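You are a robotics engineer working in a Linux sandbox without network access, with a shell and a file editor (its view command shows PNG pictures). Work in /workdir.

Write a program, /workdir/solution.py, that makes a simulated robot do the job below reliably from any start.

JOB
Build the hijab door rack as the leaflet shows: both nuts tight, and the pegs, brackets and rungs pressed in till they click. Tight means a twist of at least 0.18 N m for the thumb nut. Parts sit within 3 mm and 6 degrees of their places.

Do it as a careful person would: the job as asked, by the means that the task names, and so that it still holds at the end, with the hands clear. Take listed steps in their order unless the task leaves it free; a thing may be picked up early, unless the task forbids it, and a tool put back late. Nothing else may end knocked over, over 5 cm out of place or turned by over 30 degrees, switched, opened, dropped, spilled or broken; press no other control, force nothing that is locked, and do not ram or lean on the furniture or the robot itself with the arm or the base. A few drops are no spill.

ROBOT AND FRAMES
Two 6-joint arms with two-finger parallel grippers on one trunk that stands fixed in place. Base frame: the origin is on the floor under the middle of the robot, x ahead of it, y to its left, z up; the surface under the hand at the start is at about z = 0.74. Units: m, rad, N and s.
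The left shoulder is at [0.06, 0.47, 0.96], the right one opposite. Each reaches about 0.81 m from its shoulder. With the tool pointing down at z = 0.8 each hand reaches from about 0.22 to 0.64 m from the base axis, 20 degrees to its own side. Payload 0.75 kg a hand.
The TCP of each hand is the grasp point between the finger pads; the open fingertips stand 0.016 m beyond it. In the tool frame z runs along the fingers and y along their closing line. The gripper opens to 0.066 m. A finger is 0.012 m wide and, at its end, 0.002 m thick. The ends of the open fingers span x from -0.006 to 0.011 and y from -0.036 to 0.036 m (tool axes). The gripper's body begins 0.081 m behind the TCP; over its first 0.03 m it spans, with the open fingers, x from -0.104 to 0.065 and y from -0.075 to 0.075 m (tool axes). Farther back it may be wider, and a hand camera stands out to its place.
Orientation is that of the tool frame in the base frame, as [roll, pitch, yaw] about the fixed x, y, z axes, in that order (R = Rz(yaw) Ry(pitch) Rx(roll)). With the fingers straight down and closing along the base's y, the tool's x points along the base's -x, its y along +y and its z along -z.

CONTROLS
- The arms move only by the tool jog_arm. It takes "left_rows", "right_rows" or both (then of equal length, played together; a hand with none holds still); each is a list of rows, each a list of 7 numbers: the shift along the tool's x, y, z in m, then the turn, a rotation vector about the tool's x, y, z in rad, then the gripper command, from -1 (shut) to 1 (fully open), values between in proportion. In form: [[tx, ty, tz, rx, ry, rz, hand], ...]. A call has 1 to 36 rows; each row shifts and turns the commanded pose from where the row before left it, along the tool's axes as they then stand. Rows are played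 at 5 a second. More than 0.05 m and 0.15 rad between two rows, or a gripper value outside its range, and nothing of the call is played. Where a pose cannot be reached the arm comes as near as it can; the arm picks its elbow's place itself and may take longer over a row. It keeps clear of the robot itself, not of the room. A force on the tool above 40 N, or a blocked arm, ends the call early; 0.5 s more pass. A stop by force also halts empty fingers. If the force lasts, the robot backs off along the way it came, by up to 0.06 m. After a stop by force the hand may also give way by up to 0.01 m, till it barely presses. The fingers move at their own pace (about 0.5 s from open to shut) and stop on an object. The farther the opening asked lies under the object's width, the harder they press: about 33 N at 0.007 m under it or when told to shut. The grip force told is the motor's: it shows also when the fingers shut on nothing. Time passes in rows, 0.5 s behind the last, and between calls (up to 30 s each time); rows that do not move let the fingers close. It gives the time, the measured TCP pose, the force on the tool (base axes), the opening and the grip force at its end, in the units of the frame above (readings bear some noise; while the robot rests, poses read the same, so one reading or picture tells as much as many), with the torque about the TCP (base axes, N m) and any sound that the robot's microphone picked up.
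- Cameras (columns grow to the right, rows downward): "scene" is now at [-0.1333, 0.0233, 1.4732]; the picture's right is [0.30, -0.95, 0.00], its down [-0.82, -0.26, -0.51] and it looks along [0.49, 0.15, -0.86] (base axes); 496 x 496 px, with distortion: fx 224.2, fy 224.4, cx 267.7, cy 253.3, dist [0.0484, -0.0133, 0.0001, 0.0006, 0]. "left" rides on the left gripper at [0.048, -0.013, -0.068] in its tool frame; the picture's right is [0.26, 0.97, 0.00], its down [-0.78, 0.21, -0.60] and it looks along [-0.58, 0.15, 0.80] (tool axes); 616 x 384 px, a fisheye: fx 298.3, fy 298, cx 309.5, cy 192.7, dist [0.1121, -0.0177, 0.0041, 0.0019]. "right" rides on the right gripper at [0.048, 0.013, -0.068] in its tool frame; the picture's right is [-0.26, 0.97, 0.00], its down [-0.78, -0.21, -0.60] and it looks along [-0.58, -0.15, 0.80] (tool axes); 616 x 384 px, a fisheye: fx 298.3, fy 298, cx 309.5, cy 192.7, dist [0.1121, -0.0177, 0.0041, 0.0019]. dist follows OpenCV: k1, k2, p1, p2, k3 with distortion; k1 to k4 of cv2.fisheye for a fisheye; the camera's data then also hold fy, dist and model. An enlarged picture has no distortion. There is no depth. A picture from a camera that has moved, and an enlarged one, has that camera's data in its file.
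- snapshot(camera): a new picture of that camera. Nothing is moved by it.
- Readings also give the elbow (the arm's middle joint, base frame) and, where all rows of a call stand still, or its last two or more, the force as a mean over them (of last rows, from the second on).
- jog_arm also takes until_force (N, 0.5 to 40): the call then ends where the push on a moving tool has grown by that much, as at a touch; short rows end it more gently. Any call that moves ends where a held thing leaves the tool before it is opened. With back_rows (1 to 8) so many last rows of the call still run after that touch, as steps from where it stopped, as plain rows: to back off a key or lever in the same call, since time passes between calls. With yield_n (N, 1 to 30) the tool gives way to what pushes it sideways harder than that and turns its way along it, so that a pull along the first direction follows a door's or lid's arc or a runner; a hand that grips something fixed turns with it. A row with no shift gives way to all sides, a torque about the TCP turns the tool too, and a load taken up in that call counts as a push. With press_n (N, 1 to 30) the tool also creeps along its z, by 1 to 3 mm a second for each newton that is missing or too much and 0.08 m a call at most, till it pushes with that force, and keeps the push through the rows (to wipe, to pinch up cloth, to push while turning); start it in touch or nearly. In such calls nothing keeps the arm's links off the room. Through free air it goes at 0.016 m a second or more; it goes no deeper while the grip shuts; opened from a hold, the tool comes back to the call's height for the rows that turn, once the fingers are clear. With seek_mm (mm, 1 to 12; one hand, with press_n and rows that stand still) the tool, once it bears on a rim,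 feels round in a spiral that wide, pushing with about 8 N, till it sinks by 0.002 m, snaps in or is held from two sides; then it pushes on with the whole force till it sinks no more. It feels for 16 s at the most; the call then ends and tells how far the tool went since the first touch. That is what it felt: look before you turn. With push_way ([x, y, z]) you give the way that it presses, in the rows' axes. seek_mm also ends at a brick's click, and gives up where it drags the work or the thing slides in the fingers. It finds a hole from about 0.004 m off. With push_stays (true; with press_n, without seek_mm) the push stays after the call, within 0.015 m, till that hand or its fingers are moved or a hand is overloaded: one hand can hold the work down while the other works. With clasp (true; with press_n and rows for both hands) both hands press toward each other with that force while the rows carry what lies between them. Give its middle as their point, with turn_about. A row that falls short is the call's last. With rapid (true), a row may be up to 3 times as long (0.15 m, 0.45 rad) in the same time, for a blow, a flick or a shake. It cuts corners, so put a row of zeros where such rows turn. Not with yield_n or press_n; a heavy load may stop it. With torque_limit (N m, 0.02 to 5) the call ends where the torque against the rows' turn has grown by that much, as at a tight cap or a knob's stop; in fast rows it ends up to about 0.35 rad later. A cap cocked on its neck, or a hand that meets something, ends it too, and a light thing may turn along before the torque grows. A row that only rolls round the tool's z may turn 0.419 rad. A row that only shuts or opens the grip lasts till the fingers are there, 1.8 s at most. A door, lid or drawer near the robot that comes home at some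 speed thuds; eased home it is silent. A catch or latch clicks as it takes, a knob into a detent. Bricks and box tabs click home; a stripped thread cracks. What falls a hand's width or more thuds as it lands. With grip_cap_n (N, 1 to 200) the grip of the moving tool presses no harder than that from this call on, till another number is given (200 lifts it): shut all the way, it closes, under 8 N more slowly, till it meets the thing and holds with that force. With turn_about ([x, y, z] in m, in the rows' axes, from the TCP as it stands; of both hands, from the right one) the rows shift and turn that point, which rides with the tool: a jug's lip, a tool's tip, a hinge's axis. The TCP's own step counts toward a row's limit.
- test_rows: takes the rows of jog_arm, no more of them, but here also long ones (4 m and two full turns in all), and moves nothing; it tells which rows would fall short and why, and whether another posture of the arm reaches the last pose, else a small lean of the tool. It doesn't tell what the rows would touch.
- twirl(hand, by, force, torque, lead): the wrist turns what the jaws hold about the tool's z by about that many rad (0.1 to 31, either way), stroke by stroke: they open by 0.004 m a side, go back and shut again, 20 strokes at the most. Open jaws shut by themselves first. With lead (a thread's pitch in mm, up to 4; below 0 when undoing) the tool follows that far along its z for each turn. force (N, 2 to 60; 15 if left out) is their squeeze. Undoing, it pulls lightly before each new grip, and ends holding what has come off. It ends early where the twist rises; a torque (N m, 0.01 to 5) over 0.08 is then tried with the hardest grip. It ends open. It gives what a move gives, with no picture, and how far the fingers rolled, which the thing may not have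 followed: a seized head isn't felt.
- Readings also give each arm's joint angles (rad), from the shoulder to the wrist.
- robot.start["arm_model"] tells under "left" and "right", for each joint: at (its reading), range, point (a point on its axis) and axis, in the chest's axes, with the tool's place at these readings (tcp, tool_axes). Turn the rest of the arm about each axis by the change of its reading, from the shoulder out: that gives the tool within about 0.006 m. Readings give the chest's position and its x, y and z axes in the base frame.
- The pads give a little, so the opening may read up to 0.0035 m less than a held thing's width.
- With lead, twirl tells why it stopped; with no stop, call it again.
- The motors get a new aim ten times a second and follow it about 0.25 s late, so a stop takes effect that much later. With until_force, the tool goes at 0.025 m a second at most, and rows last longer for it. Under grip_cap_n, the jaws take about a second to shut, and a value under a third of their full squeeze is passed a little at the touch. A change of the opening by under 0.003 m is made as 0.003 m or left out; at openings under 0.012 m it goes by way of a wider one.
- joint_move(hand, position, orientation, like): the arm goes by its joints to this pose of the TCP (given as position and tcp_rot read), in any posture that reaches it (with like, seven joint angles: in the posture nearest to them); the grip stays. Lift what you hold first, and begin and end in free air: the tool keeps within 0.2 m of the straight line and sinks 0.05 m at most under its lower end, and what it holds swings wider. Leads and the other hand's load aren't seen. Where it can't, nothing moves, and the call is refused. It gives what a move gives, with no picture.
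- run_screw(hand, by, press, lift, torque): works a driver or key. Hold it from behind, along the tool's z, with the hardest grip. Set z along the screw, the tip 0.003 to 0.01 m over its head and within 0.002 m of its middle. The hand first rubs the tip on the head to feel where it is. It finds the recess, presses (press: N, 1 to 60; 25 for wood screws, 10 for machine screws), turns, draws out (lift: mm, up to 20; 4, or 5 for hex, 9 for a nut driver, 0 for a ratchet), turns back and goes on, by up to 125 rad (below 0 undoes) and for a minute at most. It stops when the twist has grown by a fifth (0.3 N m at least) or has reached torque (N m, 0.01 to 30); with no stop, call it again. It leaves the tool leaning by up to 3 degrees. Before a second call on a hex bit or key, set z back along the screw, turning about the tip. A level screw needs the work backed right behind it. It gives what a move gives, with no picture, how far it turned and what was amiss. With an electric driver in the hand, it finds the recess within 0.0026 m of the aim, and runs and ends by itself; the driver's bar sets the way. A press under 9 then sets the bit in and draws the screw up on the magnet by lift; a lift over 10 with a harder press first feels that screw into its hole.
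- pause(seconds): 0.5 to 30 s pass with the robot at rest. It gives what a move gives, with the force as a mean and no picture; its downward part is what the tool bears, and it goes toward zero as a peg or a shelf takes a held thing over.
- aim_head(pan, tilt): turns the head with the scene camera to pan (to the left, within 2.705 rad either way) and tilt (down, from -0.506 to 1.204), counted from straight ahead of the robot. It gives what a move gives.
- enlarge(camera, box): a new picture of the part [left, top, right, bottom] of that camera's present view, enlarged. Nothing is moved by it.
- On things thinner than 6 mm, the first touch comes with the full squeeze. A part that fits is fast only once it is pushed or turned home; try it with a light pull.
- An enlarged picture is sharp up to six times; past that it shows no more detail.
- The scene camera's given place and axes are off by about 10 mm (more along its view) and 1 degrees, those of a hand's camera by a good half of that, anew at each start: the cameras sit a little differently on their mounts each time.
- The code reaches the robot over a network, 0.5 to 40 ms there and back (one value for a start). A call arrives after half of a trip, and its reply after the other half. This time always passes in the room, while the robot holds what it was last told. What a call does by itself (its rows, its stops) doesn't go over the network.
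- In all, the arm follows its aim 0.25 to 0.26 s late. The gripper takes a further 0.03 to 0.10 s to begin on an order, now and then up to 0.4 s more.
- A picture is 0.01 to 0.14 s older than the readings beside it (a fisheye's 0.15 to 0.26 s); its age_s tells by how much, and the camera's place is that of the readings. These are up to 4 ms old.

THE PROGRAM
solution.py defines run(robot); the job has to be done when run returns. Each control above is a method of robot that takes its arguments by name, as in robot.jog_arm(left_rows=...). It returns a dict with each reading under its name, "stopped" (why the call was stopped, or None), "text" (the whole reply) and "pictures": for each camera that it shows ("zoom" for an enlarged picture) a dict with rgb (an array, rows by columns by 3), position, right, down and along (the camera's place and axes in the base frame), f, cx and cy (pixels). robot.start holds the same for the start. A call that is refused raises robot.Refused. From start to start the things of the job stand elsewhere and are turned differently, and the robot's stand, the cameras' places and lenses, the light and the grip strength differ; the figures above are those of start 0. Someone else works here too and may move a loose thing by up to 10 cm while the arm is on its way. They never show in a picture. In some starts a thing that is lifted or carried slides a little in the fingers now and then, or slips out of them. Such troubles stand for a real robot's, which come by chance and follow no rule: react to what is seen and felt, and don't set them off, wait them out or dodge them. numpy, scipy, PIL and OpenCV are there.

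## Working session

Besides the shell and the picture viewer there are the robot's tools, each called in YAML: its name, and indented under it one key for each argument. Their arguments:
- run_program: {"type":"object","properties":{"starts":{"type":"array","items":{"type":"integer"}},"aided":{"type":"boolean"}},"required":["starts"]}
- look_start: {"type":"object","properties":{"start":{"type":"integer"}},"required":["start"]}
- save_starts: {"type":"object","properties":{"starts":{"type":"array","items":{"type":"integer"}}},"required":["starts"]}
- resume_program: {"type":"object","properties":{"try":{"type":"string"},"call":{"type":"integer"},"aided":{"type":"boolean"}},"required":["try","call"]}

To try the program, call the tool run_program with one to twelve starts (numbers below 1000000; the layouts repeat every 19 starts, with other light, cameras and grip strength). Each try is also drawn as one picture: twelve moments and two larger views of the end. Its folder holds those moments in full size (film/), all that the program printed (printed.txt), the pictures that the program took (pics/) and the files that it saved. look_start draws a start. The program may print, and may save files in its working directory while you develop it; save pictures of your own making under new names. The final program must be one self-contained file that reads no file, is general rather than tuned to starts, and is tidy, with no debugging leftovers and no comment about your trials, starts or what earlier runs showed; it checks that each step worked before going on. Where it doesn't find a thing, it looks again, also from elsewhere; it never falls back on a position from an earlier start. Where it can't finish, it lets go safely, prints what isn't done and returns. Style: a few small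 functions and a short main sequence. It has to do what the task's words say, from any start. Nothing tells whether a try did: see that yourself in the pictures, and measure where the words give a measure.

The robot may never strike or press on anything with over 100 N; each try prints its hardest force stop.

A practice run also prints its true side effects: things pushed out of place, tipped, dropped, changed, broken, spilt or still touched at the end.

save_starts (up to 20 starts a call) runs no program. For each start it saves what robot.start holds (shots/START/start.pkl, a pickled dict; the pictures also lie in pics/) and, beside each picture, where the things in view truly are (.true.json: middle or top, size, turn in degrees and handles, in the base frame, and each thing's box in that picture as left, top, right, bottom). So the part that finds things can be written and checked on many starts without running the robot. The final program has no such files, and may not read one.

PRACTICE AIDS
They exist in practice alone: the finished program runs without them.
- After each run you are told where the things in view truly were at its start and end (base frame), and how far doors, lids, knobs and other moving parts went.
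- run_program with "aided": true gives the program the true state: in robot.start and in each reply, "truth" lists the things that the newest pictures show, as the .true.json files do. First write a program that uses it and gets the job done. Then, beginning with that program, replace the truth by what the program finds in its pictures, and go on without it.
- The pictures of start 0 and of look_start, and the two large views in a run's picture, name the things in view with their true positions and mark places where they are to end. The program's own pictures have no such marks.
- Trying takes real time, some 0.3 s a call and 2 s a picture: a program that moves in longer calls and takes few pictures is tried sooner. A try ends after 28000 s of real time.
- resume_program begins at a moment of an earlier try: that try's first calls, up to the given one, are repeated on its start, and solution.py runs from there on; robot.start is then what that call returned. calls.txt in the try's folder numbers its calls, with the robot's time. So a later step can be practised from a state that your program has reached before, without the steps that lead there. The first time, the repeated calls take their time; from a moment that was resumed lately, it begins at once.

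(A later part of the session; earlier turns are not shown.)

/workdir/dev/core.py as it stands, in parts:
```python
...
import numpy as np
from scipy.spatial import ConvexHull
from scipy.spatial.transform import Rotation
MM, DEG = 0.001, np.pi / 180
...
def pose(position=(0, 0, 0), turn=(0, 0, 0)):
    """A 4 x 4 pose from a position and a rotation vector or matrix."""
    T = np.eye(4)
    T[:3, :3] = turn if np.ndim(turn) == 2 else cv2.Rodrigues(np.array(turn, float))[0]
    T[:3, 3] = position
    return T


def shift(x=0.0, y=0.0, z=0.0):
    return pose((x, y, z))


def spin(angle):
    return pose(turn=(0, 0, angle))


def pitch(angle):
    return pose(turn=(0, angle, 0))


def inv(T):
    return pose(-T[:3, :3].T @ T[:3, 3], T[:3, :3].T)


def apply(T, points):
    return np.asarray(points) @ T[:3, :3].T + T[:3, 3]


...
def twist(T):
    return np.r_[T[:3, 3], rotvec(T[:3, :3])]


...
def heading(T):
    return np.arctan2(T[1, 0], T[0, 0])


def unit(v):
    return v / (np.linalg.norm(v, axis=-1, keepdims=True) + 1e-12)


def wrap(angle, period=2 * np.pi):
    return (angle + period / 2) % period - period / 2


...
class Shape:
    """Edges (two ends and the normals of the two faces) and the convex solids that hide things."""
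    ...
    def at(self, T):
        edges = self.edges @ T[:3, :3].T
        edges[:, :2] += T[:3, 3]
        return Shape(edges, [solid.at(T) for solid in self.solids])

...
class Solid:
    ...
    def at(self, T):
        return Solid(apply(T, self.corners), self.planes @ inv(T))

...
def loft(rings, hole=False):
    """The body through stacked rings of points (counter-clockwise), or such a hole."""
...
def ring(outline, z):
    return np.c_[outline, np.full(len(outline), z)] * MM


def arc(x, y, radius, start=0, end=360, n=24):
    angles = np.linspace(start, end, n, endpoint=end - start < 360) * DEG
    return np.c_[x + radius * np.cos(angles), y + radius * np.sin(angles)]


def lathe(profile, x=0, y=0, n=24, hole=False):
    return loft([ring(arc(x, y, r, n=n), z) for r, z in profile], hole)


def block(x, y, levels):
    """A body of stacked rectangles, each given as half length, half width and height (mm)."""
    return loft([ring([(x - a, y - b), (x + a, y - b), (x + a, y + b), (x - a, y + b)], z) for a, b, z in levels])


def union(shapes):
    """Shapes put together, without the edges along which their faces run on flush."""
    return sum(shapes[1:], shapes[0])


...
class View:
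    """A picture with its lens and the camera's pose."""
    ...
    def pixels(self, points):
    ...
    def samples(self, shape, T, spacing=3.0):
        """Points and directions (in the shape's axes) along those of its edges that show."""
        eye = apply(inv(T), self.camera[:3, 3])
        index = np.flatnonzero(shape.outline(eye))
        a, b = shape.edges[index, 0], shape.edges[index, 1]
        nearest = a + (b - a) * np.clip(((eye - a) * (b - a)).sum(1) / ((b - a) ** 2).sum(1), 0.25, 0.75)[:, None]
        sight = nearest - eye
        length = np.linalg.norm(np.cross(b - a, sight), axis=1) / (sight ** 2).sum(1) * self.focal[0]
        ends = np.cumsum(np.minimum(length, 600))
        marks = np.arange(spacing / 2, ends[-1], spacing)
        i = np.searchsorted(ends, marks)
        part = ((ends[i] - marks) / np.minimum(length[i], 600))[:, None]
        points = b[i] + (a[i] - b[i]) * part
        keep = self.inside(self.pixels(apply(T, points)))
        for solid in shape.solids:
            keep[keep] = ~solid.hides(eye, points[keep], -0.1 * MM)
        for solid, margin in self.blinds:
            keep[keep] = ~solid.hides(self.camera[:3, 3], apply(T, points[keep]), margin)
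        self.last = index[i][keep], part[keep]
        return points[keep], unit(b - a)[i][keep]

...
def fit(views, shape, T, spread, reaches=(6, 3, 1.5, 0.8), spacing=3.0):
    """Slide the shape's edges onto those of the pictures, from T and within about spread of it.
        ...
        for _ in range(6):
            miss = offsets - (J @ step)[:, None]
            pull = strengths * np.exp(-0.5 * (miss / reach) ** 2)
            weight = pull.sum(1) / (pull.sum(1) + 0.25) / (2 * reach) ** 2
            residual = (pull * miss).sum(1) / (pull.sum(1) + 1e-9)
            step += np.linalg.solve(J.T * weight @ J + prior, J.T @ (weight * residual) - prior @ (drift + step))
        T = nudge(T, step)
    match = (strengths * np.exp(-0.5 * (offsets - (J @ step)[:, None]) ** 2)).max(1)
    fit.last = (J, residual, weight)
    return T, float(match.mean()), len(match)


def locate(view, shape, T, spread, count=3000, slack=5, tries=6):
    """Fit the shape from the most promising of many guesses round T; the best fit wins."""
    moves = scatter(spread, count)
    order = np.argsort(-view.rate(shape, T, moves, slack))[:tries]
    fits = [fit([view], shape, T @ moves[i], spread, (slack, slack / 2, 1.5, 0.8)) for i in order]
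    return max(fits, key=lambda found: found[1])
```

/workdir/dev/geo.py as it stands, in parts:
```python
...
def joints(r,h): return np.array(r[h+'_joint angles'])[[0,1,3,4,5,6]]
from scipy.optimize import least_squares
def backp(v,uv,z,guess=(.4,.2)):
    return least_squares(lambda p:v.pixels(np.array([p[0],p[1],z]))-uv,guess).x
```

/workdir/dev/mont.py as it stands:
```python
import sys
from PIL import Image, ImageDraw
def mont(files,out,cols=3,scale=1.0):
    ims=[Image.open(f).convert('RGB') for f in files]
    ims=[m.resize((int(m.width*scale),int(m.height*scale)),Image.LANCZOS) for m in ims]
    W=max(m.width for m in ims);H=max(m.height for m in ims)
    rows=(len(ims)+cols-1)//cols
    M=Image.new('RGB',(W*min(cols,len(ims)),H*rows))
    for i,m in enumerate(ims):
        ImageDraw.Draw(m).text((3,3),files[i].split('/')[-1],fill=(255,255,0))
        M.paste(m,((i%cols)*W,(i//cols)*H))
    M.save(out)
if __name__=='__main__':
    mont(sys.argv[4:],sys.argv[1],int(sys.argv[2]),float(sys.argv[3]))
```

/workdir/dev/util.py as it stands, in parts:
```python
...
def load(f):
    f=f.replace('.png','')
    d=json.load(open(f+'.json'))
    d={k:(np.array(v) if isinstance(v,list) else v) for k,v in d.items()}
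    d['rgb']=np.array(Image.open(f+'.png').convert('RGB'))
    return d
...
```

```bash
cd /workdir; cat dev/plot.py | head -30; python3 - <<'E'
import pickle,numpy as np,sys
sys.path.insert(0,'dev')
np.set_printoptions(linewidth=200,suppress=True,precision=2)
L=pickle.load(open('runs/010_start10/log.pkl','rb'))
M=[a for n,a,r in L if n=='mark']
q0=M[0]['qc']
for k,m in enumerate(M[:64]): print(k,np.degrees(m['qc']-q0)[0].round(2),np.degrees(m['qr']-q0))
print([r['text'] for n,a,r in L if n=='jog_arm'][3])
E
```

```text
import numpy as np, cv2
from PIL import Image
def panel(series,title='',W=600,H=300):
    im=np.full((H,W,3),255,np.uint8); xs=np.concatenate([s[0] for s in series]); ys=np.concatenate([s[1] for s in series])
    x0,x1,y0,y1=xs.min(),xs.max()+1e-9,ys.min(),ys.max()+1e-9
    f=lambda x,y:(int(40+(x-x0)/(x1-x0)*(W-50)),int(H-20-(y-y0)/(y1-y0)*(H-40)))
    for t in np.linspace(0,1,6):
        y=y0+t*(y1-y0); cv2.line(im,f(x0,y),f(x1,y),(225,225,225)); cv2.putText(im,f'{y:.2f}',(0,f(x0,y)[1]),0,.35,(0,0,0))
        x=x0+t*(x1-x0); cv2.putText(im,f'{x:.2f}',(f(x,y0)[0]-15,H-4),0,.35,(0,0,0))
    for k,(x,y) in enumerate(series):
        c=[(200,0,0),(0,0,200),(0,150,0),(200,120,0),(150,0,150),(0,150,150)][k%6]; P=[f(a,b) for a,b in zip(x,y)]
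        for a,b in zip(P,P[1:]): cv2.line(im,a,b,c,1,cv2.LINE_AA)
        for a in P: cv2.circle(im,a,2,c,-1)
    cv2.putText(im,title,(50,12),0,.45,(0,0,0)); return im
0 0.0 [-0.17  0.31  1.14 -0.01 -0.11 -0.27]
1 0.0 [-0.17  0.33  1.09 -0.01 -0.07 -0.26]
2 2.0 [1.78 2.28 2.45 1.81 1.41 1.33]
3 2.0 [1.82 2.29 2.48 1.87 1.47 1.34]
4 2.0 [1.82 2.36 2.39 1.88 1.62 1.39]
5 2.0 [1.83 2.35 2.45 1.88 1.57 1.39]
6 2.1 [1.86 2.6  2.5  1.84 1.95 1.76]
7 2.2 [2.   2.62 2.57 1.83 2.01 2.  ]
8 2.3 [2.03 2.76 2.58 2.2  2.34 1.99]
9 2.4 [2.23 2.87 2.61 2.21 2.19 2.07]
10 2.5 [2.26 2.91 2.71 2.56 2.34 2.13]
11 2.6 [2.42 2.96 3.02 2.34 2.23 2.45]
12 2.7 [2.51 3.09 3.05 2.61 2.47 2.54]
13 2.8 [2.53 3.18 3.13 2.86 2.44 2.57]
14 2.9 [2.64 3.38 3.23 2.88 2.6  2.64]
15 3.0 [2.75 3.46 3.4  2.87 2.62 2.74]
16 2.9 [2.75 3.48 3.41 2.87 2.6  2.74]
17 2.8 [2.7  3.46 3.43 2.66 2.89 2.63]
18 2.7 [2.7  3.49 3.3  2.63 2.94 2.65]
19 2.6 [2.73 3.46 3.23 2.39 2.89 2.67]
20 2.5 [2.71 3.39 3.29 2.39 2.45 2.66]
21 2.4 [2.64 3.41 3.23 2.37 2.49 2.61]
22 2.3 [2.49 3.5  3.05 2.36 2.45 2.58]
23 2.2 [2.37 3.46 2.95 2.34 2.4  2.37]
24 2.1 [2.38 3.44 2.97 2.13 2.05 2.47]
25 2.0 [2.35 3.42 2.97 1.88 1.92 2.43]
26 1.9 [2.24 3.41 2.43 1.83 2.17 2.43]
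27 1.8 [2.26 3.38 2.44 1.56 1.99 2.44]
28 1.7 [2.12 3.43 2.35 1.6  1.55 2.31]
29 1.6 [1.87 3.42 2.32 1.57 1.73 2.06]
30 1.5 [1.75 3.4  2.27 1.58 1.65 1.83]
31 1.4 [1.74 3.19 2.28 1.41 1.22 1.86]
32 1.3 [1.57 3.19 2.04 1.41 1.45 1.86]
33 1.2 [1.55 2.98 1.96 1.1  1.09 1.47]
34 1.1 [1.44 2.95 1.93 1.15 1.25 1.35]
35 1.0 [1.38 2.78 1.9  0.85 0.83 1.43]
36 0.9 [1.16 2.72 1.63 0.94 1.1  1.29]
37 0.8 [1.06 2.59 1.69 0.78 0.4  1.28]
38 0.7 [1.   2.66 1.41 0.73 0.77 1.35]
39 0.6 [0.97 2.65 1.38 0.66 0.51 0.96]
40 0.5 [0.91 2.47 1.4  0.59 0.44 0.93]
41 0.4 [0.78 2.27 1.34 0.52 0.34 0.84]
42 0.3 [0.61 2.29 1.01 0.44 0.56 0.64]
43 0.2 [0.49 2.15 1.01 0.41 0.14 0.61]
44 0.1 [ 0.39  2.03  1.08 -0.05  0.13  0.58]
45 -0.0 [ 0.41  1.94  1.04 -0.2   0.02  0.55]
46 -0.0 [ 0.36  1.99  0.82 -0.12  0.07  0.47]
47 -0.0 [ 0.37  2.    0.76 -0.12  0.12  0.48]
48 -0.0 [ 0.36  2.01  0.69 -0.12  0.19  0.47]
49 -0.0 [ 0.38  1.92  0.79 -0.18  0.08  0.51]
50 0.3 [ 0.36  1.88  0.81 -0.07  0.04  0.45]
51 0.6 [0.41 1.86 0.93 0.28 0.3  0.48]
52 0.9 [0.6  1.93 1.54 0.72 0.26 0.59]
53 1.2 [0.91 1.9  1.63 0.91 0.89 0.69]
54 1.5 [1.12 1.86 1.82 1.25 1.23 1.16]
55 1.8 [1.58 2.23 1.82 1.44 1.81 1.51]
56 2.1 [1.85 2.52 1.97 1.87 2.36 1.87]
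57 2.4 [2.03 2.73 2.41 2.27 2.43 1.98]
58 2.7 [2.31 3.06 2.62 2.58 2.67 2.5 ]
59 3.0 [2.66 3.33 3.04 2.81 2.87 2.58]
60 1.0 [1.07 2.91 1.96 1.15 1.14 1.38]
61 1.0 [1.02 2.86 1.94 1.16 1.   1.33]
62 1.0 [1.02 2.88 1.86 1.16 1.06 1.34]
63 1.0 [1.02 2.89 1.77 1.16 1.13 1.34]
time_s: 4.6
left_position: [0.4689, 0.2421, 0.8299]
left_tcp_rot: [3.116, -0.11, -3.135]
left_contact_force: [0.1, 0.5, 1.8]
left_mean force: [0.14, 0.28, 1.12]
left_ft_torque: [-0.05, -0.08, -0.08]
left_finger_gap: 0.0659
left_grip_force: 0.0
left_joint angles: [0.496, 0.628, 0.0, 1.428, 0.033, 1.197, 0.487]
left_elbow: [0.2571, 0.3629, 1.168]
right_position: [0.2844, -0.0469, 1.0668]
right_tcp_rot: [-3.122, -0.011, -3.134]
right_contact_force: [-1.0, -1.0, -0.7]
right_mean force: [-0.67, -1.12, -0.87]
right_ft_torque: [-0.01, 0.01, 0.01]
right_finger_gap: 0.0659
right_grip_force: 0.0
right_joint angles: [1.084, 0.48, 0.0, 0.864, 0.0, 1.822, 1.075]
right_elbow: [0.15, -0.301, 1.1991]
left joints allow a turn about the tool's z of: [3.491, -2.443]
chest position: [0.0, -0.0001, 0.9599]
chest axes: [[1.0, 0.0, 0.0], [0.0, 1.0, 0.0], [0.0, 0.0, 1.0]]
head pan, tilt: [0.244, 1.021]
```

```bash
mkdir -p /workdir/src; cd /workdir; cp dev/core.py src/a_core.py
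python3 - <<'E'
import re
s=open('/workdir/src/a_core.py').read()
s=s.replace("from scipy.spatial import ConvexHull","from scipy.optimize import least_squares\nfrom scipy.spatial import ConvexHull")
s=s.replace("        self.last = index[i][keep], part[keep]\n","        self.last = index[i][keep], part[keep]  # DEV\n")
s=s.replace("    fit.last = (J, residual, weight)\n","    fit.last = (J, residual, weight)  # DEV\n")
open('/workdir/src/a_core.py','w').write(s)
E
cat > src/b_parts.py <<'E'


# ---------------------------------------------------------------- the kit and the gripper (sizes in mm)

TABLE = 0.74
BAR = 13.5
STUDS = [(-151, 118), (151, 118)]
HOLES = [(50.2 * k, 105.5) for k in range(-2, 3)]
TABS = [(x, -29.6 + 65.3 * k) for k in (1, 0, -1) for x in (-151, 151)]


def frame_shape():
    outer = block(0, 0, [(164, 135, 0), (164, 135, BAR)])
    inner = block(0, -17.5, [(138, 102.5, 0), (138, 102.5, BAR)])
    inner.edges[:, 2:, :2] *= -1
    bars = [(-151, 0, 13, 135), (151, 0, 13, 135), (0, 110, 164, 25), (0, -127.5, 164, 7.5)]
    solids = [block(x, y, [(a, b, 0), (a, b, BAR)]).solids[0] for x, y, a, b in bars]
    return union([Shape((outer + inner).edges, solids)]
                 + [lathe([(5.15, 0), (5.15, BAR)], x, y, hole=True) for x, y in HOLES]
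                 + [lathe([(3, BAR), (3, 28.5), (2.1, 30)], x, y) for x, y in STUDS]
                 + [lathe([(2.5, BAR), (2.5, 17.1), (1.6, 18.7)], x, y - 17) for x, y in STUDS]
                 + [block(x, y, [(3.85, 6.9, BAR), (3.85, 6.9, 19.5), (2.3, 5.35, 21.5)]) for x, y in TABS])


def plate_shape():
    outline = np.r_[arc(9, -30, 3, -90, 0, 5), arc(3, 24, 9, 0, 90, 7),
                    arc(-3, 24, 9, 90, 180, 7), arc(-9, -30, 3, 180, 270, 5)]
    holes = [lathe([(r, 0), (r, 4)], 0, y, hole=True) for y, r in ((-26, 2.9), (-9, 3.5), (20, 7.2))]
    return union([loft([ring(outline, 0), ring(outline, 4)])] + holes)


def bracket_shape():
    outline = np.r_[[(-13, 0), (13, 0), (13, 42), (9, 42), (6.2, 37.8)], arc(0, 32.3, 6.2, 0, -180, 9),
                    [(-6.2, 37.8), (-9, 42), (-13, 42)]]
    body = loft([ring(outline, -8), ring(outline, 8)]).at(pose(turn=[[0, 0, 1], [1, 0, 0], [0, 1, 0]]))
    blocks = [block(0, y, [(8, b, 0), (8, b, z)]) for y, b, z in ((0, 13, 26.1), (-9.6, 3.4, 37.8), (9.6, 3.4, 37.8))]
    return Shape(body.edges, union(blocks).solids)


def rung_shape():
    end = [(6, 158), (9, 163.5), (9, 168.4), (6, 172)]
    return lathe([(r, -z) for r, z in end[::-1]] + end).at(pitch(np.pi / 2))


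def finger_shape(gap):
    """Both fingers, in the tool's axes."""
    edges, solids = [], []
    for side in (-1, 1):
        def point(x, z, out=0.0):
            return np.array([x, side * (gap / 2 / MM + out + (16 - z) * 0.1024 + x * 0.016), z]) * MM
        lines = [((9, 15.8), (-0.9, 15.8)), ((9, 15.8), (18.56, -35)), ((-0.9, 15.8), (-20.77, -40)),
                 ((2.65, -1.93), (9.89, -40)), ((2.65, -1.93), (-10.98, -40)), ((9, 15.8, 1.52), (17.6, -29.92, 17.91))]
        edges += [[point(*a), point(*b), (1, 0, 0), (-1, 0, 0)] for a, b in lines]
        tip = [point(x, 15.7, out) for x in (9, -0.87) for out in (0, 1.4)]
        knee = [point(x, -32, out) for x in (18.1, -17.9) for out in (0, 19)]
        root = [point(x, z, out) for x, z in ((29, -42), (31, -80), (-26, -55), (-26, -80)) for out in (0, 30)]
        solids += [Solid(tip + knee), Solid(knee + root)]
    return Shape(np.array(edges, float), solids)


FRAME, PLATE, BRACKET, RUNG = frame_shape(), plate_shape(), bracket_shape(), rung_shape()
NUT = lathe([(14.5, 0), (14.5, 9.3)], n=12) + lathe([(3.45, 0), (3.45, 9.3)], hole=True)
PEG = lathe([(9, 0), (9, 2.5), (5.4, 8.3), (5.4, 32), (10.5, 36.8), (10.5, 45.8), (7, 50)])
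E
cat > src/c_arm.py <<'E'


# ---------------------------------------------------------------- an arm

DOWN = pose(turn=np.diag([-1.0, 1.0, -1.0]))
OPEN = 0.066
JOINTS = [0, 1, 3, 4, 5, 6]
SAG = np.array([0, -1.1, -0.7, 0, 0, 0]) * DEG
PLAY = np.array([0.3, 0.7, 0.45, 0.1, 0.2, 0.45]) * DEG


def difference(A, B):
    """The shift and the turn from pose A to pose B, in the base's axes."""
    return np.r_[B[:3, 3] - A[:3, 3], cv2.Rodrigues(B[:3, :3] @ A[:3, :3].T)[0].ravel()]


def between(A, B, length=0.025, angle=0.07):
    """Poses in even steps along the straight way from A to B."""
    way = difference(A, B)
    n = int(max(np.linalg.norm(way[:3]) / length, np.linalg.norm(way[3:]) / angle)) + 1
    return [pose(A[:3, 3] + way[:3] * k / n, pose(turn=way[3:] * k / n)[:3, :3] @ A[:3, :3]) for k in range(1, n + 1)]


class Arm:
    """One arm. Poses are true ones: the readings' errors are learnt from pictures and taken out."""

    def __init__(self, robot, hand):
        self.robot, self.hand = robot, hand
        model, chest = robot.start['arm_model'][hand], np.array(robot.start['chest position'])
        self.rest, self.limits = np.array(model['at'])[JOINTS], np.array(model['range'])[JOINTS].T
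        self.points, self.axes = np.array(model['point'])[JOINTS] + chest, unit(np.array(model['axis'])[JOINTS])
        self.screws = np.zeros((6, 4, 4))
        self.screws[:, :3, :3] = np.cross(np.eye(3), self.axes[:, None])
        self.screws[:, :3, 3] = np.cross(self.points, self.axes)
        self.tip = pose(model['tcp'] + chest, Rotation.from_matrix(np.array(model['tool_axes']).T).as_matrix())
        self.base, self.offsets, self.sights = np.eye(4), np.zeros(6), []
        self.opening, self.lead, self.way = OPEN, None, np.zeros(6)
        self.read(robot.start)
        self.mount = inv(self.tool) @ View(robot.start['pictures'][hand]).told

    def chain(self, q):
        """The tool's pose as it reads at these joint angles, and its Jacobian."""
        T, points, axes = np.eye(4), [], []
        for screw, point, axis, angle in zip(self.screws, self.points, self.axes, q - self.rest):
            points.append(T[:3, :3] @ point + T[:3, 3])
            axes.append(T[:3, :3] @ axis)
            T = T + T @ screw @ (np.sin(angle) * np.eye(4) + (1 - np.cos(angle)) * screw)
        T = T @ self.tip
        return T, np.r_[np.cross(axes, T[:3, 3] - points).T, np.transpose(axes)]

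    def unchain(self, goal, q):
        """Joint angles near q at which the tool reads as goal, or None."""
        for _ in range(40):
            T, J = self.chain(q)
            miss = difference(T, goal)
            if np.abs(miss).max() < 1e-6:
                return q
            step = np.linalg.solve(J.T @ J + 1e-5 * np.eye(6), J.T @ miss)
            q = q + step * min(1, 0.5 / np.abs(step).max())
            q[2] = max(q[2], 0.1)

    def solve(self, T, near=None):
        """The joint readings that bring the tool to the true pose T, or None."""
        q = self.unchain(inv(self.base) @ T, self.rest if near is None else near + self.offsets)
        if q is not None:
            q = wrap(q - self.offsets)
            if ((q > self.limits[0] + 0.08) & (q < self.limits[1] - 0.08)).all():
                return q

    def read(self, reply):
        self.reply = {key.replace(self.hand + '_', ''): value for key, value in reply.items()}
        told = pose(self.reply['position'], Rotation.from_euler('xyz', self.reply['tcp_rot']).as_matrix())
        rough = np.array(self.reply['joint angles'])[JOINTS]
        fine = self.unchain(told, rough)
        self.q = fine if fine is not None and np.abs(fine - rough).max() < 0.02 else rough
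        self.gap = self.reply['finger_gap']

    @property
    def tool(self):
        return self.base @ self.chain(self.q + self.offsets)[0]

    def call(self, control, **options):
        self.read(getattr(self.robot, control)(**options))

    def jog(self, steps, **options):
        rows = [[*map(float, step), 2 * self.opening / OPEN - 1] for step in steps]
        self.call('jog_arm', **{self.hand + '_rows': rows}, **options)

    def aim(self, q, start):
        """The joint angles to ask for, so that the soft joints come from start to rest at q."""
        self.way = np.where(np.abs(q - start) > 0.04 * DEG, np.sign(q - start), 0.5 * self.way)
        return q + SAG + PLAY * self.way

    def travel(self, T):
        """Go through free air to T."""
        q = self.solve(T)
        self.lead = self.aim(q, self.q)
        goal = self.chain(self.lead)[0]
        self.call('joint_move', hand=self.hand, position=goal[:3, 3].tolist(),
                  orientation=Rotation.from_matrix(goal[:3, :3]).as_euler('xyz').tolist(),
                  like=np.insert(self.lead, 2, 0).tolist())

    def follow(self, leads, **options):
        poses = [self.chain(q)[0] for q in [self.lead] + leads]
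        self.lead = leads[-1]
        self.jog([twist(inv(a) @ b) for a, b in zip(poses, poses[1:])], **options)

    def line(self, T, pace=0.025, **options):
        """Go straight to T."""
        q, leads = self.q, []
        for waypoint in between(self.tool, T, pace):
            start, q = q, self.solve(waypoint, q)
            leads.append(self.aim(q, start))
        self.follow(leads, **options)

    def settle(self, T, point=(0, 0, 0), tolerance=0.6 * MM, rounds=6):
        """Correct the aim till this point of the tool is where it belongs at T."""
        goal = self.solve(T, self.q)
        for _ in range(rounds):
            miss = apply(T, point) - apply(self.tool, point)
            note('settle', miss / MM, (goal - self.q) / DEG)  # DEV
            if np.linalg.norm(miss * [1, 1, 0.5]) < tolerance:
                return
            way = np.where(np.abs(goal - self.q) > 0.08 * DEG, np.sign(goal - self.q), self.way)
            step = 0.8 * (goal - self.q) + 0.7 * PLAY * (way - self.way)
            self.way = way
            self.follow([self.lead + step])

    def grip(self, opening):
        self.opening = opening
        self.jog([np.zeros(6)] * 2)

    def look(self, around=None, radius=0.03):
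        """A picture from the hand; enlarged round a point, if one is given."""
        self.call('pause', seconds=0.5)
        view = View(self.robot.snapshot(camera=self.hand)['pictures'][self.hand], self.tool @ self.mount)
        view.blinds = [(solid.at(self.tool), MM) for solid in finger_shape(self.gap).solids]
        return view

    def find_mount(self, picture):
        """Where the camera truly sits on the hand, from the fingers' edges in its picture."""
        T, match, _ = locate(View(picture, self.mount), finger_shape(self.gap), np.eye(4),
                             [0.004] * 3 + [0.012] * 3, slack=8)
        self.mount = inv(T) @ self.mount
        return match

    def learn(self, camera):
        """Refit the joints' offsets, knowing where the camera now truly is."""
        self.sights.append((self.q, camera @ inv(self.mount)))
        scatter_ = np.repeat([MM, 0.3 * DEG], 3)
        spread = np.r_[0.015, 0.015, 0.005, [0.003] * 3, [0.06] * 6]

        def misses(x):
            base = pose(x[:3], x[3:6])
            return np.r_[np.ravel([difference(base @ self.chain(q + x[6:])[0], T) / scatter_
                                   for q, T in self.sights]), x / spread]
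        x = least_squares(misses, np.r_[twist(self.base), self.offsets], loss='soft_l1').x
        self.base, self.offsets = pose(x[:3], x[3:6]), x[6:]
        note('learn', x[:3] / MM, x[3:] / DEG, 'res', misses(x)[:-12].reshape(-1, 6).std(0))  # DEV
E
cat > dev/harness.py <<'E'


import pickle as _pickle, traceback as _tb, base64 as _b64, zlib as _zlib
np.set_printoptions(linewidth=200, suppress=True, precision=2)
_NOTES = []


def note(*what):
    _NOTES.append(f'[{Logged.calls}] ' + ' '.join(f'{w:.2f}' if isinstance(w, float) else str(w) for w in what))


def show(name, view, items, scale=1.0, box=None):
    im = (255 * (np.ascontiguousarray(view.rgb) / 255.) ** 0.7).astype(np.uint8)
    im = cv2.resize(im, None, fx=scale, fy=scale, interpolation=cv2.INTER_CUBIC)
    for k, (shape, T) in enumerate(items):
        p, _ = view.samples(shape, T, 6.0 / scale)
        for u, v in (view.pixels(apply(T, p)) + 0.5) * scale - 0.5:
            cv2.circle(im, (int(round(u * 16)), int(round(v * 16))), 10, [(0, 255, 0), (255, 0, 255), (0, 255, 255)][k % 3], -1, cv2.LINE_AA, 4)
    cv2.imwrite(f'v{Logged.calls:04d}_{name}.jpg', im[..., ::-1], [cv2.IMWRITE_JPEG_QUALITY, 92])


def mm(T):
    return twist(T) / ([MM] * 3 + [DEG] * 3)


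def keep(name, thing):
    _pickle.dump(thing, open(f'k{Logged.calls:04d}_{name}.pkl', 'wb'))


class Logged:
    calls = 0

    def __init__(self, robot):
        self.robot, self.start, self.Refused, self.log = robot, robot.start, robot.Refused, []
        self.truth = robot.start.get('truth')

    def __getattr__(self, name):
        if name.startswith('_'):
            raise AttributeError(name)

        def call(**args):
            try:
                reply = getattr(self.robot, name)(**args)
            except self.Refused as e:
                note('REFUSED', name, e)
                raise
            Logged.calls += 1
            self.truth = reply.get('truth') or self.truth
            self.log.append((Logged.calls, name, args, {k: v for k, v in reply.items() if k != 'pictures'}))
            known = ('time_s', 'left_', 'right_', 'chest', 'head pan', 'left joints', 'right joints')
            extra = [l for l in reply['text'].split('\n') if l.strip() and not l.startswith(known)]
            if name not in ('snapshot', 'enlarge') and (extra or reply['stopped']):
                note('  >>', name, reply['stopped'], extra)
            return reply
        return call

    def __getstate__(self):
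        return {}

    def __setstate__(self, s):
        pass


_run = run


def run(robot):
    robot = Logged(robot)
    try:
        _run(robot)
    except BaseException:
        note(_tb.format_exc())
        print(_tb.format_exc()[-600:])
    finally:
        open('notes.txt', 'w').write('\n'.join(_NOTES) + '\n')
        _pickle.dump(robot.log, open('log.pkl', 'wb'))
E
cat > build.py <<'E'
"""python3 build.py [final | exp.py ...]"""
import sys,glob,re
a=sys.argv[1:]
s=''.join(open(f).read() for f in sorted(glob.glob('/workdir/src/*.py')))
if a==['final']:
    s=''.join(l for l in s.splitlines(True) if not l.rstrip().endswith('# DEV'))
else:
    s+=''.join('\n\n'+open(f).read() for f in a)+open('/workdir/dev/harness.py').read()
compile(s,'solution.py','exec')
open('/workdir/solution.py','w').write(s)
E
cat > dev/e1.py <<'E'
def true_pose(robot, name, k=0):
    t = [t for t in robot.start['truth'] if t['name'] == name][k]
    return shift(*t['centre'][:2], t['foot_top_z'][0]) @ spin(t['yaw'] * DEG)


def sight(arm, F, first):
    view = arm.look()
    pivot = view.camera
    shape = FRAME.at(inv(pivot) @ F)
    T, m, n = locate(view, shape, pivot, np.repeat([.012, .05], 3) if first else np.repeat([.004, .02], 3), count=6000, slack=7)
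    note('sight', m, n, mm(inv(pivot) @ T))
    show('sight', view, [(shape, T)])
    return T @ inv(pivot) @ F, view


def run(robot):
    L, R = Arm(robot, 'left'), Arm(robot, 'right')
    for a in (L, R):
        note('mount', a.find_mount(robot.start['pictures'][a.hand]), mm(a.mount))
    F = true_pose(robot, 'rack frame')
    R.travel(shift(.3, -.4, 1.05) @ DOWN)
    for k, (x, y, z, yaw, tilt) in enumerate([(0, -100, 200, 0, 0), (-60, -40, 130, -50, 0), (-30, -100, 130, 40, 0), (40, -80, 130, 0, -15), (-120, 0, 110, -30, 10), (-60, 20, 150, 10, -20)]):
        p = apply(F, np.array([x, y, z]) * MM)
        L.travel(shift(*p) @ spin(yaw * DEG) @ pitch(tilt * DEG) @ DOWN)
        S, view = sight(L, F, k == 0)
        L.learn(F @ inv(S) @ view.camera)
    G = shift(-.04, .110, .002) @ spin(0) @ pitch(-25 * DEG) @ DOWN @ shift(-.004, 0, -.018)
    L.travel(shift(z=.1) @ F @ G)
    L.line(shift(z=.03) @ F @ G)
    L.settle(shift(z=.03) @ F @ G)
    S, view = sight(L, F, False)
    L.line(F @ G)
    L.settle(F @ G)
    sight(L, F, False)
    L.grip(0)
    note('gap', L.gap / MM, L.reply['grip_force'])
    F2 = shift(.36, .22, TABLE) @ spin(-90 * DEG)
    L.line(F2 @ G, pace=.012)
    note('after drag', mm(inv(F2 @ G) @ L.tool), L.reply['contact_force'])
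    sight(L, F2, False)
    L.grip(OPEN)
    L.line(shift(z=.1) @ F2 @ G)
    S, view = sight(L, F2, True)
    note('frame', mm(S))
    keep('state', (L, R, S))
E
python3 build.py dev/e1.py; python3 - <<'E'
import sys,pickle,time; sys.path.insert(0,'/workdir')
from solution import *
class Rb: start=pickle.load(open('/workdir/shots/0/start.pkl','rb'))
for h in ('left','right'):
    a=Arm(Rb,h); print(a.q,a.tool[:3,3]); t=time.time(); q=a.solve(shift(.5,.2 if h=='left' else -.2,.8)@spin(1)@pitch(-.3)@DOWN); print(q,time.time()-t)
E
```

```text
[ 0.58 -0.06  1.59  0.    1.64  0.57] [0.34 0.29 1.08]
[ 0.66  0.78  1.28 -0.33  1.13  1.81] 0.0009174346923828125
[0.97 0.62 0.74 0.   1.81 0.96] [ 0.35 -0.05  1.03]
[ 0.5   0.62  1.59  0.23  0.68 -0.66] 0.0009799003601074219
```

run_program:
  starts: [0]
  aided: true

```text
start 0: the program ran to its end; ended at 42 s after 42 calls; force stops 0; side effects: none; picture: runs/011_start0/film.png
truly, at the start (base frame, m): rack frame middle [0.501, 0.216, 0.755], turned -87.0 degrees; hanging plate middle [0.499, 0.559, 0.755], turned -85.0 degrees; hanging plate middle [0.596, 0.568, 0.755], turned -85.0 degrees; rung bracket middle [0.448, -0.211, 0.761], turned -89.0 degrees; rung bracket middle [0.359, -0.174, 0.761], turned -100.0 degrees; rung bracket middle [0.494, -0.184, 0.761], turned -83.0 degrees; rung bracket middle [0.483, -0.146, 0.761], turned -86.0 degrees; rung bracket middle [0.612, -0.178, 0.761], turned -90.0 degrees; rung bracket middle [0.554, -0.183, 0.761], turned -98.0 degrees; rung middle [0.455, -0.009, 0.759], turned 1.0 degrees; rung middle [0.456, -0.057, 0.759], turned 1.0 degrees; rung middle [0.456, -0.105, 0.759], turned 1.0 degrees; scarf peg middle [0.379, 0.457, 0.773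], turned 82.0 degrees; scarf peg middle [0.432, 0.45, 0.773], turned 82.0 degrees; scarf peg middle [0.486, 0.442, 0.773], turned 82.0 degrees; scarf peg middle [0.539, 0.435, 0.773], turned 82.0 degrees
truly, at the end (base frame, m): rack frame middle [0.363, 0.223, 0.755], turned -90.0 degrees; hanging plate middle [0.499, 0.559, 0.755], turned -85.0 degrees; hanging plate middle [0.596, 0.568, 0.755], turned -85.0 degrees; rung bracket middle [0.448, -0.211, 0.761], turned -89.0 degrees; rung bracket middle [0.359, -0.174, 0.761], turned -100.0 degrees; rung bracket middle [0.494, -0.184, 0.761], turned -83.0 degrees; rung bracket middle [0.483, -0.146, 0.761], turned -86.0 degrees; rung bracket middle [0.612, -0.178, 0.761], turned -90.0 degrees; rung bracket middle [0.554, -0.183, 0.761], turned -98.0 degrees; rung middle [0.455, -0.009, 0.759], turned 1.0 degrees; rung middle [0.456, -0.057, 0.759], turned 1.0 degrees; rung middle [0.456, -0.105, 0.759], turned 1.0 degrees; scarf peg middle [0.379, 0.457, 0.773], turned 82.0 degrees; scarf peg middle [0.432, 0.45, 0.773], turned 82.0 degrees; scarf peg middle [0.486, 0.442, 0.773], turned 82.0 degrees; scarf peg middle [0.539, 0.435, 0.773], turned 82.0 degrees
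Traceback (most recent call last):
  File "solution.py", line 634, in run
    _run(robot)
    ~~~~^^^^^^^
  File "solution.py", line 564, in run
    keep('state', (L, R, S))
    ~~~~^^^^^^^^^^^^^^^^^^^^
  File "solution.py", line 591, in keep
    _pickle.dump(thing, open(f'k{Logged.calls:04d}_{name}.pkl', 'wb'))
    ~~~~~~~~~~~~^^^^^^^^^^^^^^^^^^^^^^^^^^^^^^^^^^^^^^^^^^^^^^^^^^^^^^
_pickle.PicklingError: Can't pickle <class '<run_path>.Arm'>: import of module '<run_path>' failed
```

```bash
cd /workdir; cat runs/011_start0/notes.txt | cut -c1-220; python3 dev/mont.py pics/m.png 2 0.8 $(ls runs/011_start0/v*.jpg | tail -6)
```

```text
[0] mount 0.86 [ 44.95  -9.11 -67.8  -31.39 -23.31  73.07]
[0] mount 0.90 [ 44.19  10.1  -65.04 -26.2  -33.02 100.45]
[4] sight 0.88 961 [-4.05 -5.45  1.05 -2.64  3.22 -1.51]
[4] learn [6.56 5.37 0.25] [-0.02  0.02 -0.01 -0.31 -0.06 -0.22  3.22  0.73 -4.32] res [0. 0. 0. 0. 0. 0.]
[7] sight 0.87 909 [-1.13  3.21  0.1   0.17  0.27 -0.08]
[7] learn [-1.62  1.67  1.62] [-0.02  0.01  0.01 -1.38  0.79 -1.09  3.3   0.73 -5.54] res [0.25 0.12 0.6  0.43 0.15 0.37]
[10] sight 0.85 653 [-1.08 -0.73  0.98  0.01 -0.03  0.04]
[10] learn [0.09 3.3  4.08] [-0.01  0.01  0.   -1.11  0.76 -0.61  3.32  0.26 -5.26] res [0.35 0.23 0.76 0.34 0.11 0.3 ]
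[13] sight 0.85 794 [0.96 0.13 1.12 0.29 0.12 0.12]
[13] learn [-1.21  4.04  4.52] [-0.06  0.04  0.   -0.91  0.99 -1.02  3.18  0.37 -5.01] res [0.38 0.42 0.71 0.31 0.46 0.25]
[16] sight 0.82 755 [ 0.88  1.59 -0.74  0.23 -0.19 -0.2 ]
[16] learn [-2.27  3.09  5.5 ] [-0.09  0.06  0.01 -0.94  1.1  -1.    3.06  0.21 -4.99] res [0.4  0.37 0.71 0.39 0.6  0.26]
[19] sight 0.90 712 [-0.36 -0.41  0.33  0.11  0.02 -0.03]
[19] learn [-2.5   2.94  5.03] [-0.08  0.06  0.01 -1.01  1.04 -1.01  3.06  0.25 -5.07] res [0.36 0.37 0.7  0.37 0.57 0.24]
[21] settle [ 0.17 -1.38 -0.27] [ 0.06  0.14 -0.15  0.24 -0.03 -0.07]
[22] settle [-0.18 -0.68  1.73] [ 0.03 -0.39  0.5   0.22 -0.37 -0.08]
[23] settle [ 1.33 -0.91  5.84] [ 0.04 -0.31 -0.54 -0.09  0.63  0.15]
[24] settle [ 1.1  -0.24  1.38] [ 0.04 -0.37  0.48  0.02 -0.73 -0.03]
[25] settle [-0.48  0.05  1.69] [ 0.04 -0.13 -0.14 -0.23  0.41 -0.1 ]
[26] settle [ 1.05 -0.27 -0.02] [ 0.02  0.08 -0.14  0.   -0.18  0.07]
[29] sight 0.84 506 [ 0.97 -1.56 -2.23 -0.05  0.21  0.24]
[30] settle [-0.42 -0.37  0.99] [ 0.04  0.08 -0.4  -0.17  0.6   0.84]
[31] settle [ 0.82 -0.4   2.19] [ 0.01 -0.15 -0.12  0.02  0.09 -0.16]
[32] settle [ 0.06 -0.28 -0.32] [ 0.01 -0.12  0.36  0.2  -0.45 -0.27]
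[34] sight 0.86 541 [ 0.74 -2.04 -2.45 -0.09  0.27  0.28]
[35] gap 49.70 33.20
[36] after drag [ 2.48  4.3  -3.48 -0.94 -0.12 -0.07] [6.2, -0.6, -0.9]
[38] sight 0.85 481 [ 4.12 -1.72 -5.16 -0.    0.71  0.22]
[42] sight 0.88 496 [ 5.11  0.06 -5.01  0.27  0.36 -0.04]
[42] frame [364.97 225.81 741.29   0.31   0.2  -89.69]
[42] Traceback (most recent call last):
  File "solution.py", line 634, in run
    _run(robot)
    ~~~~^^^^^^^
  File "solution.py", line 564, in run
    keep('state', (L, R, S))
    ~~~~^^^^^^^^^^^^^^^^^^^^
  File "solution.py", line 591, in keep
    _pickle.dump(thing, open(f'k{Logged.calls:04d}_{name}.pkl', 'wb'))
    ~~~~~~~~~~~~^^^^^^^^^^^^^^^^^^^^^^^^^^^^^^^^^^^^^^^^^^^^^^^^^^^^^^
_pickle.PicklingError: Can't pickle <class '<run_path>.Arm'>: import of module '<run_path>' failed
```

View /workdir/pics/m.png

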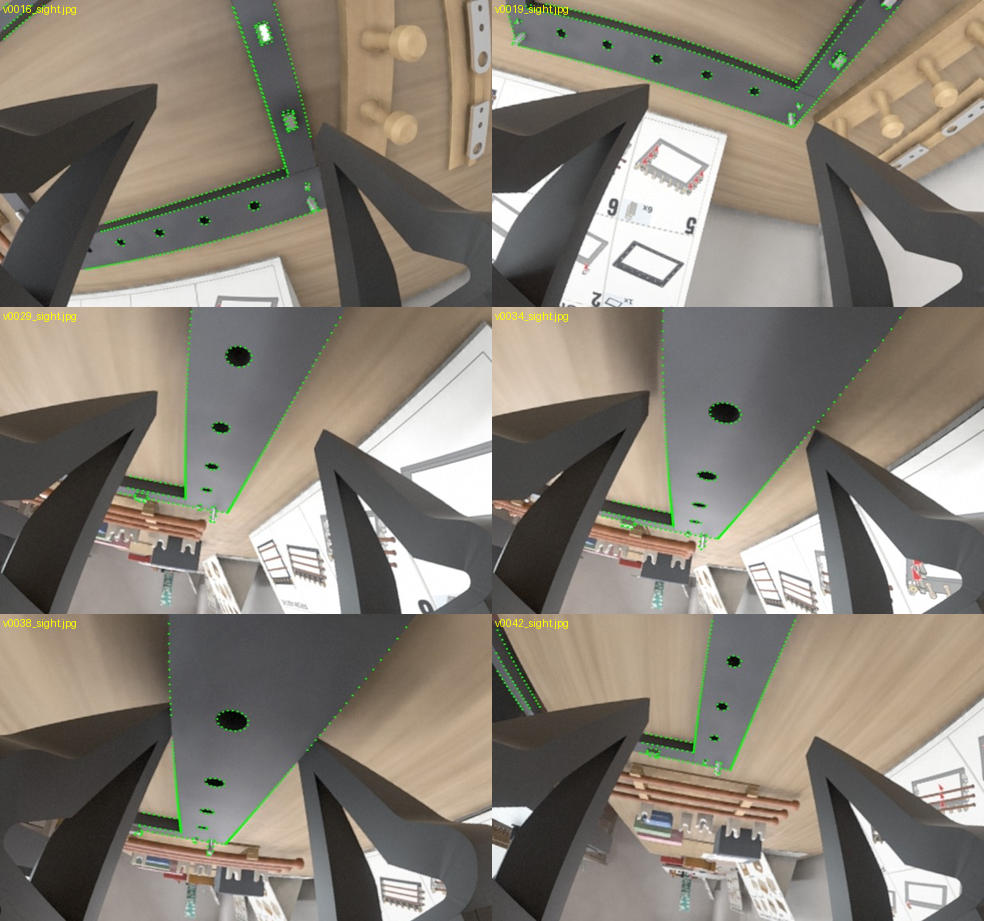

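```bash
cd /workdir
cat > dev/ecommon.py <<'E'
def true_pose(robot, name, k=0):
    t = [t for t in robot.truth if t['name'] == name][k]
    return shift(*t['centre'][:2], t['foot_top_z'][0]) @ spin(t['yaw'] * DEG)


def sight(arm, F, first):
    view = arm.look()
    pivot = view.camera
    shape = FRAME.at(inv(pivot) @ F)
    T, m, n = locate(view, shape, pivot, np.repeat([.012, .05], 3) if first else np.repeat([.004, .02], 3), count=6000, slack=7)
    note('sight', m, n, mm(inv(pivot) @ T))
    show('sight', view, [(shape, T)])
    return T @ inv(pivot) @ F, view


def hold(point, yaw=0, lean=0, pad=(4, 12)):
    return shift(*np.multiply(point, MM)) @ spin(yaw * DEG) @ pitch(-lean * DEG) @ DOWN @ shift(-pad[0] * MM, 0, -pad[1] * MM)


def up(T, h):
    return shift(z=h * MM) @ T


def see(arm, shape, T, spread, name, view=None):
    view = view or arm.look()
    S, m, n = locate(view, shape, T, np.multiply(spread, [MM] * 3 + [DEG] * 3), slack=7)
    note('see', name, m, n, mm(inv(T) @ S))
    show(name, view, [(shape, S)], 1.5)
    return S


def pick(arm, shape, T, G, opening, name, spread=(4, 4, 2, .5, .5, 4)):
    arm.line(up(arm.tool, max(1, 880 - arm.tool[2, 3] * 1000)))
    arm.travel(up(T @ G, 100))
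    arm.opening = opening * MM
    arm.line(up(T @ G, 30))
    T = see(arm, shape, T, spread, name)
    arm.line(up(T @ G, 8))
    arm.settle(up(T @ G, 8), (0, 0, .012), 1.2 * MM, 3)
    arm.line(T @ G)
    note('at grasp', mm(inv(T @ G) @ arm.tool))
    arm.grip(0)
    note('gap', arm.gap / MM, arm.reply['grip_force'], mm(inv(T @ G) @ arm.tool))
    H = inv(arm.tool) @ T
    arm.line(up(arm.tool, 30), pace=.01)
    arm.line(up(arm.tool, 80))
    H = inv(arm.tool) @ H0 if False else H
    view = arm.look()
    H = inv(arm.tool) @ see(arm, shape, arm.tool @ H, (2, 2, 2, 3, 3, 3), name + '_held', view)
    note('held', mm(H))
    return H


def frame_now(arm, F, view, held=None):
    if held:
        view.blinds += [(s.at(held[1]), MM) for s in held[0].solids]
    S, m, n = fit([view], FRAME, F, np.r_[[.003] * 3, [.004] * 3], (8, 4, 2, 1, .8))
    note('frame', m, n, mm(inv(F) @ S))
    show('frame', view, [(FRAME, S)] + ([held] if held else []), 1.5)
    return S


def start(robot):
    L, R = Arm(robot, 'left'), Arm(robot, 'right')
    for a in (L, R):
        note('mount', a.find_mount(robot.start['pictures'][a.hand]), mm(a.mount))
    F = true_pose(robot, 'rack frame')
    R.travel(shift(.3, -.4, 1.05) @ DOWN)
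    for k, (x, y, z, yaw, tilt) in enumerate([(0, -100, 200, 0, 0), (-60, -40, 130, -50, 0), (-30, -100, 130, 40, 0), (40, -80, 130, 0, -15), (-120, 0, 110, -30, 10), (-60, 20, 150, 10, -20)]):
        p = apply(F, np.array([x, y, z]) * MM)
        L.travel(shift(*p) @ spin(yaw * DEG) @ pitch(tilt * DEG) @ DOWN)
        S, view = sight(L, F, k == 0)
        L.learn(F @ inv(S) @ view.camera)
    G = shift(-.04, .110, .002) @ spin(0) @ pitch(-25 * DEG) @ DOWN @ shift(-.004, 0, -.018)
    L.travel(shift(z=.1) @ F @ G)
    L.line(shift(z=.03) @ F @ G)
    S, view = sight(L, F, False)
    L.learn(F @ inv(S) @ view.camera)
    L.line(F @ G)
    L.grip(0)
    F2 = shift(.36, .22, TABLE) @ spin(-90 * DEG)
    L.line(F2 @ G, pace=.012)
    L.grip(OPEN)
    L.line(shift(z=.1) @ F2 @ G)
    S, view = sight(L, F2, True)
    return L, R, shift(*S[:2, 3], TABLE) @ spin(heading(S))


def save(L, R, **more):
    keep('state', dict(L={k: v for k, v in L.__dict__.items() if k != 'robot'}, R={k: v for k, v in R.__dict__.items() if k != 'robot'}, calls=Logged.calls, **more))


def restore(robot):
    d = _pickle.loads(_zlib.decompress(_b64.b64decode(STATE)))
    for k in 'LR':
        a = Arm.__new__(Arm)
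        a.__dict__.update(d[k], robot=robot)
        d[k] = a
    Logged.calls = d['calls']
    return d
E
cat > dev/mkstate.py <<'E'
import sys,zlib,base64
open('/workdir/dev/state.py','w').write('STATE = %r\n'%base64.b64encode(zlib.compress(open(sys.argv[1],'rb').read())))
E
cat > dev/e2.py <<'E'
def run(robot):
    plates = [true_pose(robot, 'hanging plate', k) for k in (0, 1)]
    L, R, F = start(robot)
    save(L, R, F=F, plates=plates)
    for P, (x, y) in zip(plates, STUDS):
        H = pick(L, PLATE, P, hold((0, 16, 2), 90, 10, (4, 11)), 44, 'plate')
        goal = lambda h: F @ shift(x * MM, (y + 9) * MM, (BAR + h) * MM) @ inv(H)
        L.travel(goal(100))
        L.line(goal(30))
        view = L.look()
        H = inv(L.tool) @ see(L, PLATE, L.tool @ H, (1, 1, 1, 2, 2, 2), 'plate_held', view)
        F = frame_now(L, F, view, (PLATE, L.tool @ H))
        L.line(goal(20))
        L.settle(goal(20), apply(H, (0, -.009, 0)))
        view = L.look()
        F = frame_now(L, F, view, (PLATE, L.tool @ H))
        L.line(goal(9), pace=.004)
        note('down', mm(inv(F @ shift(x * MM, (y + 9) * MM, BAR * MM)) @ L.tool @ H), L.reply['contact_force'])
        L.line(goal(0), pace=.004)
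        note('down', mm(inv(F @ shift(x * MM, (y + 9) * MM, BAR * MM)) @ L.tool @ H), L.reply['contact_force'])
        view = L.look()
        F = frame_now(L, F, view, (PLATE, L.tool @ H))
        L.grip(.04)
        L.line(up(L.tool, 40))
        view = L.look()
        F = frame_now(L, F, view)
        see(L, PLATE, F @ shift(x * MM, (y + 9) * MM, BAR * MM), (1, 1, 2, 2, 2, 2), 'plate_on', view)
        save(L, R, F=F)
E
python3 build.py dev/ecommon.py dev/e2.py
```

```text
(no output)
```

run_program:
  starts: [0]
  aided: true

```text
start 0: the program ran to its end; ended at 89 s after 94 calls; force stops 0; side effects: none; picture: runs/012_start0/film.png
truly, at the start (base frame, m): rack frame middle [0.501, 0.216, 0.755], turned -87.0 degrees; hanging plate middle [0.499, 0.559, 0.755], turned -85.0 degrees; hanging plate middle [0.596, 0.568, 0.755], turned -85.0 degrees; rung bracket middle [0.448, -0.211, 0.761], turned -89.0 degrees; rung bracket middle [0.359, -0.174, 0.761], turned -100.0 degrees; rung bracket middle [0.494, -0.184, 0.761], turned -83.0 degrees; rung bracket middle [0.483, -0.146, 0.761], turned -86.0 degrees; rung bracket middle [0.612, -0.178, 0.761], turned -90.0 degrees; rung bracket middle [0.554, -0.183, 0.761], turned -98.0 degrees; rung middle [0.455, -0.009, 0.759], turned 1.0 degrees; rung middle [0.456, -0.057, 0.759], turned 1.0 degrees; rung middle [0.456, -0.105, 0.759], turned 1.0 degrees; scarf peg middle [0.379, 0.457, 0.773], turned 82.0 degrees; scarf peg middle [0.432, 0.45, 0.773], turned 82.0 degrees; scarf peg middle [0.486, 0.442, 0.773], turned 82.0 degrees; scarf peg middle [0.539, 0.435, 0.773], turned 82.0 degrees
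truly, at the end (base frame, m): rack frame middle [0.361, 0.221, 0.755], turned -90.0 degrees; hanging plate middle [0.489, 0.37, 0.763], turned -89.0 degrees; hanging plate middle [0.488, 0.069, 0.756], turned -91.0 degrees; rung bracket middle [0.448, -0.211, 0.761], turned -89.0 degrees; rung bracket middle [0.359, -0.174, 0.761], turned -100.0 degrees; rung bracket middle [0.494, -0.184, 0.761], turned -83.0 degrees; rung bracket middle [0.483, -0.146, 0.761], turned -86.0 degrees; rung bracket middle [0.612, -0.178, 0.761], turned -90.0 degrees; rung bracket middle [0.554, -0.183, 0.761], turned -98.0 degrees; rung middle [0.455, -0.009, 0.759], turned 1.0 degrees; rung middle [0.456, -0.057, 0.759], turned 1.0 degrees; rung middle [0.456, -0.105, 0.759], turned 1.0 degrees; scarf peg middle [0.379, 0.457, 0.773], turned 82.0 degrees; scarf peg middle [0.432, 0.45, 0.773], turned 82.0 degrees; scarf peg middle [0.539, 0.435, 0.773], turned 82.0 degrees; scarf peg middle [0.593, 0.427, 0.773], turned 82.0 degrees
```

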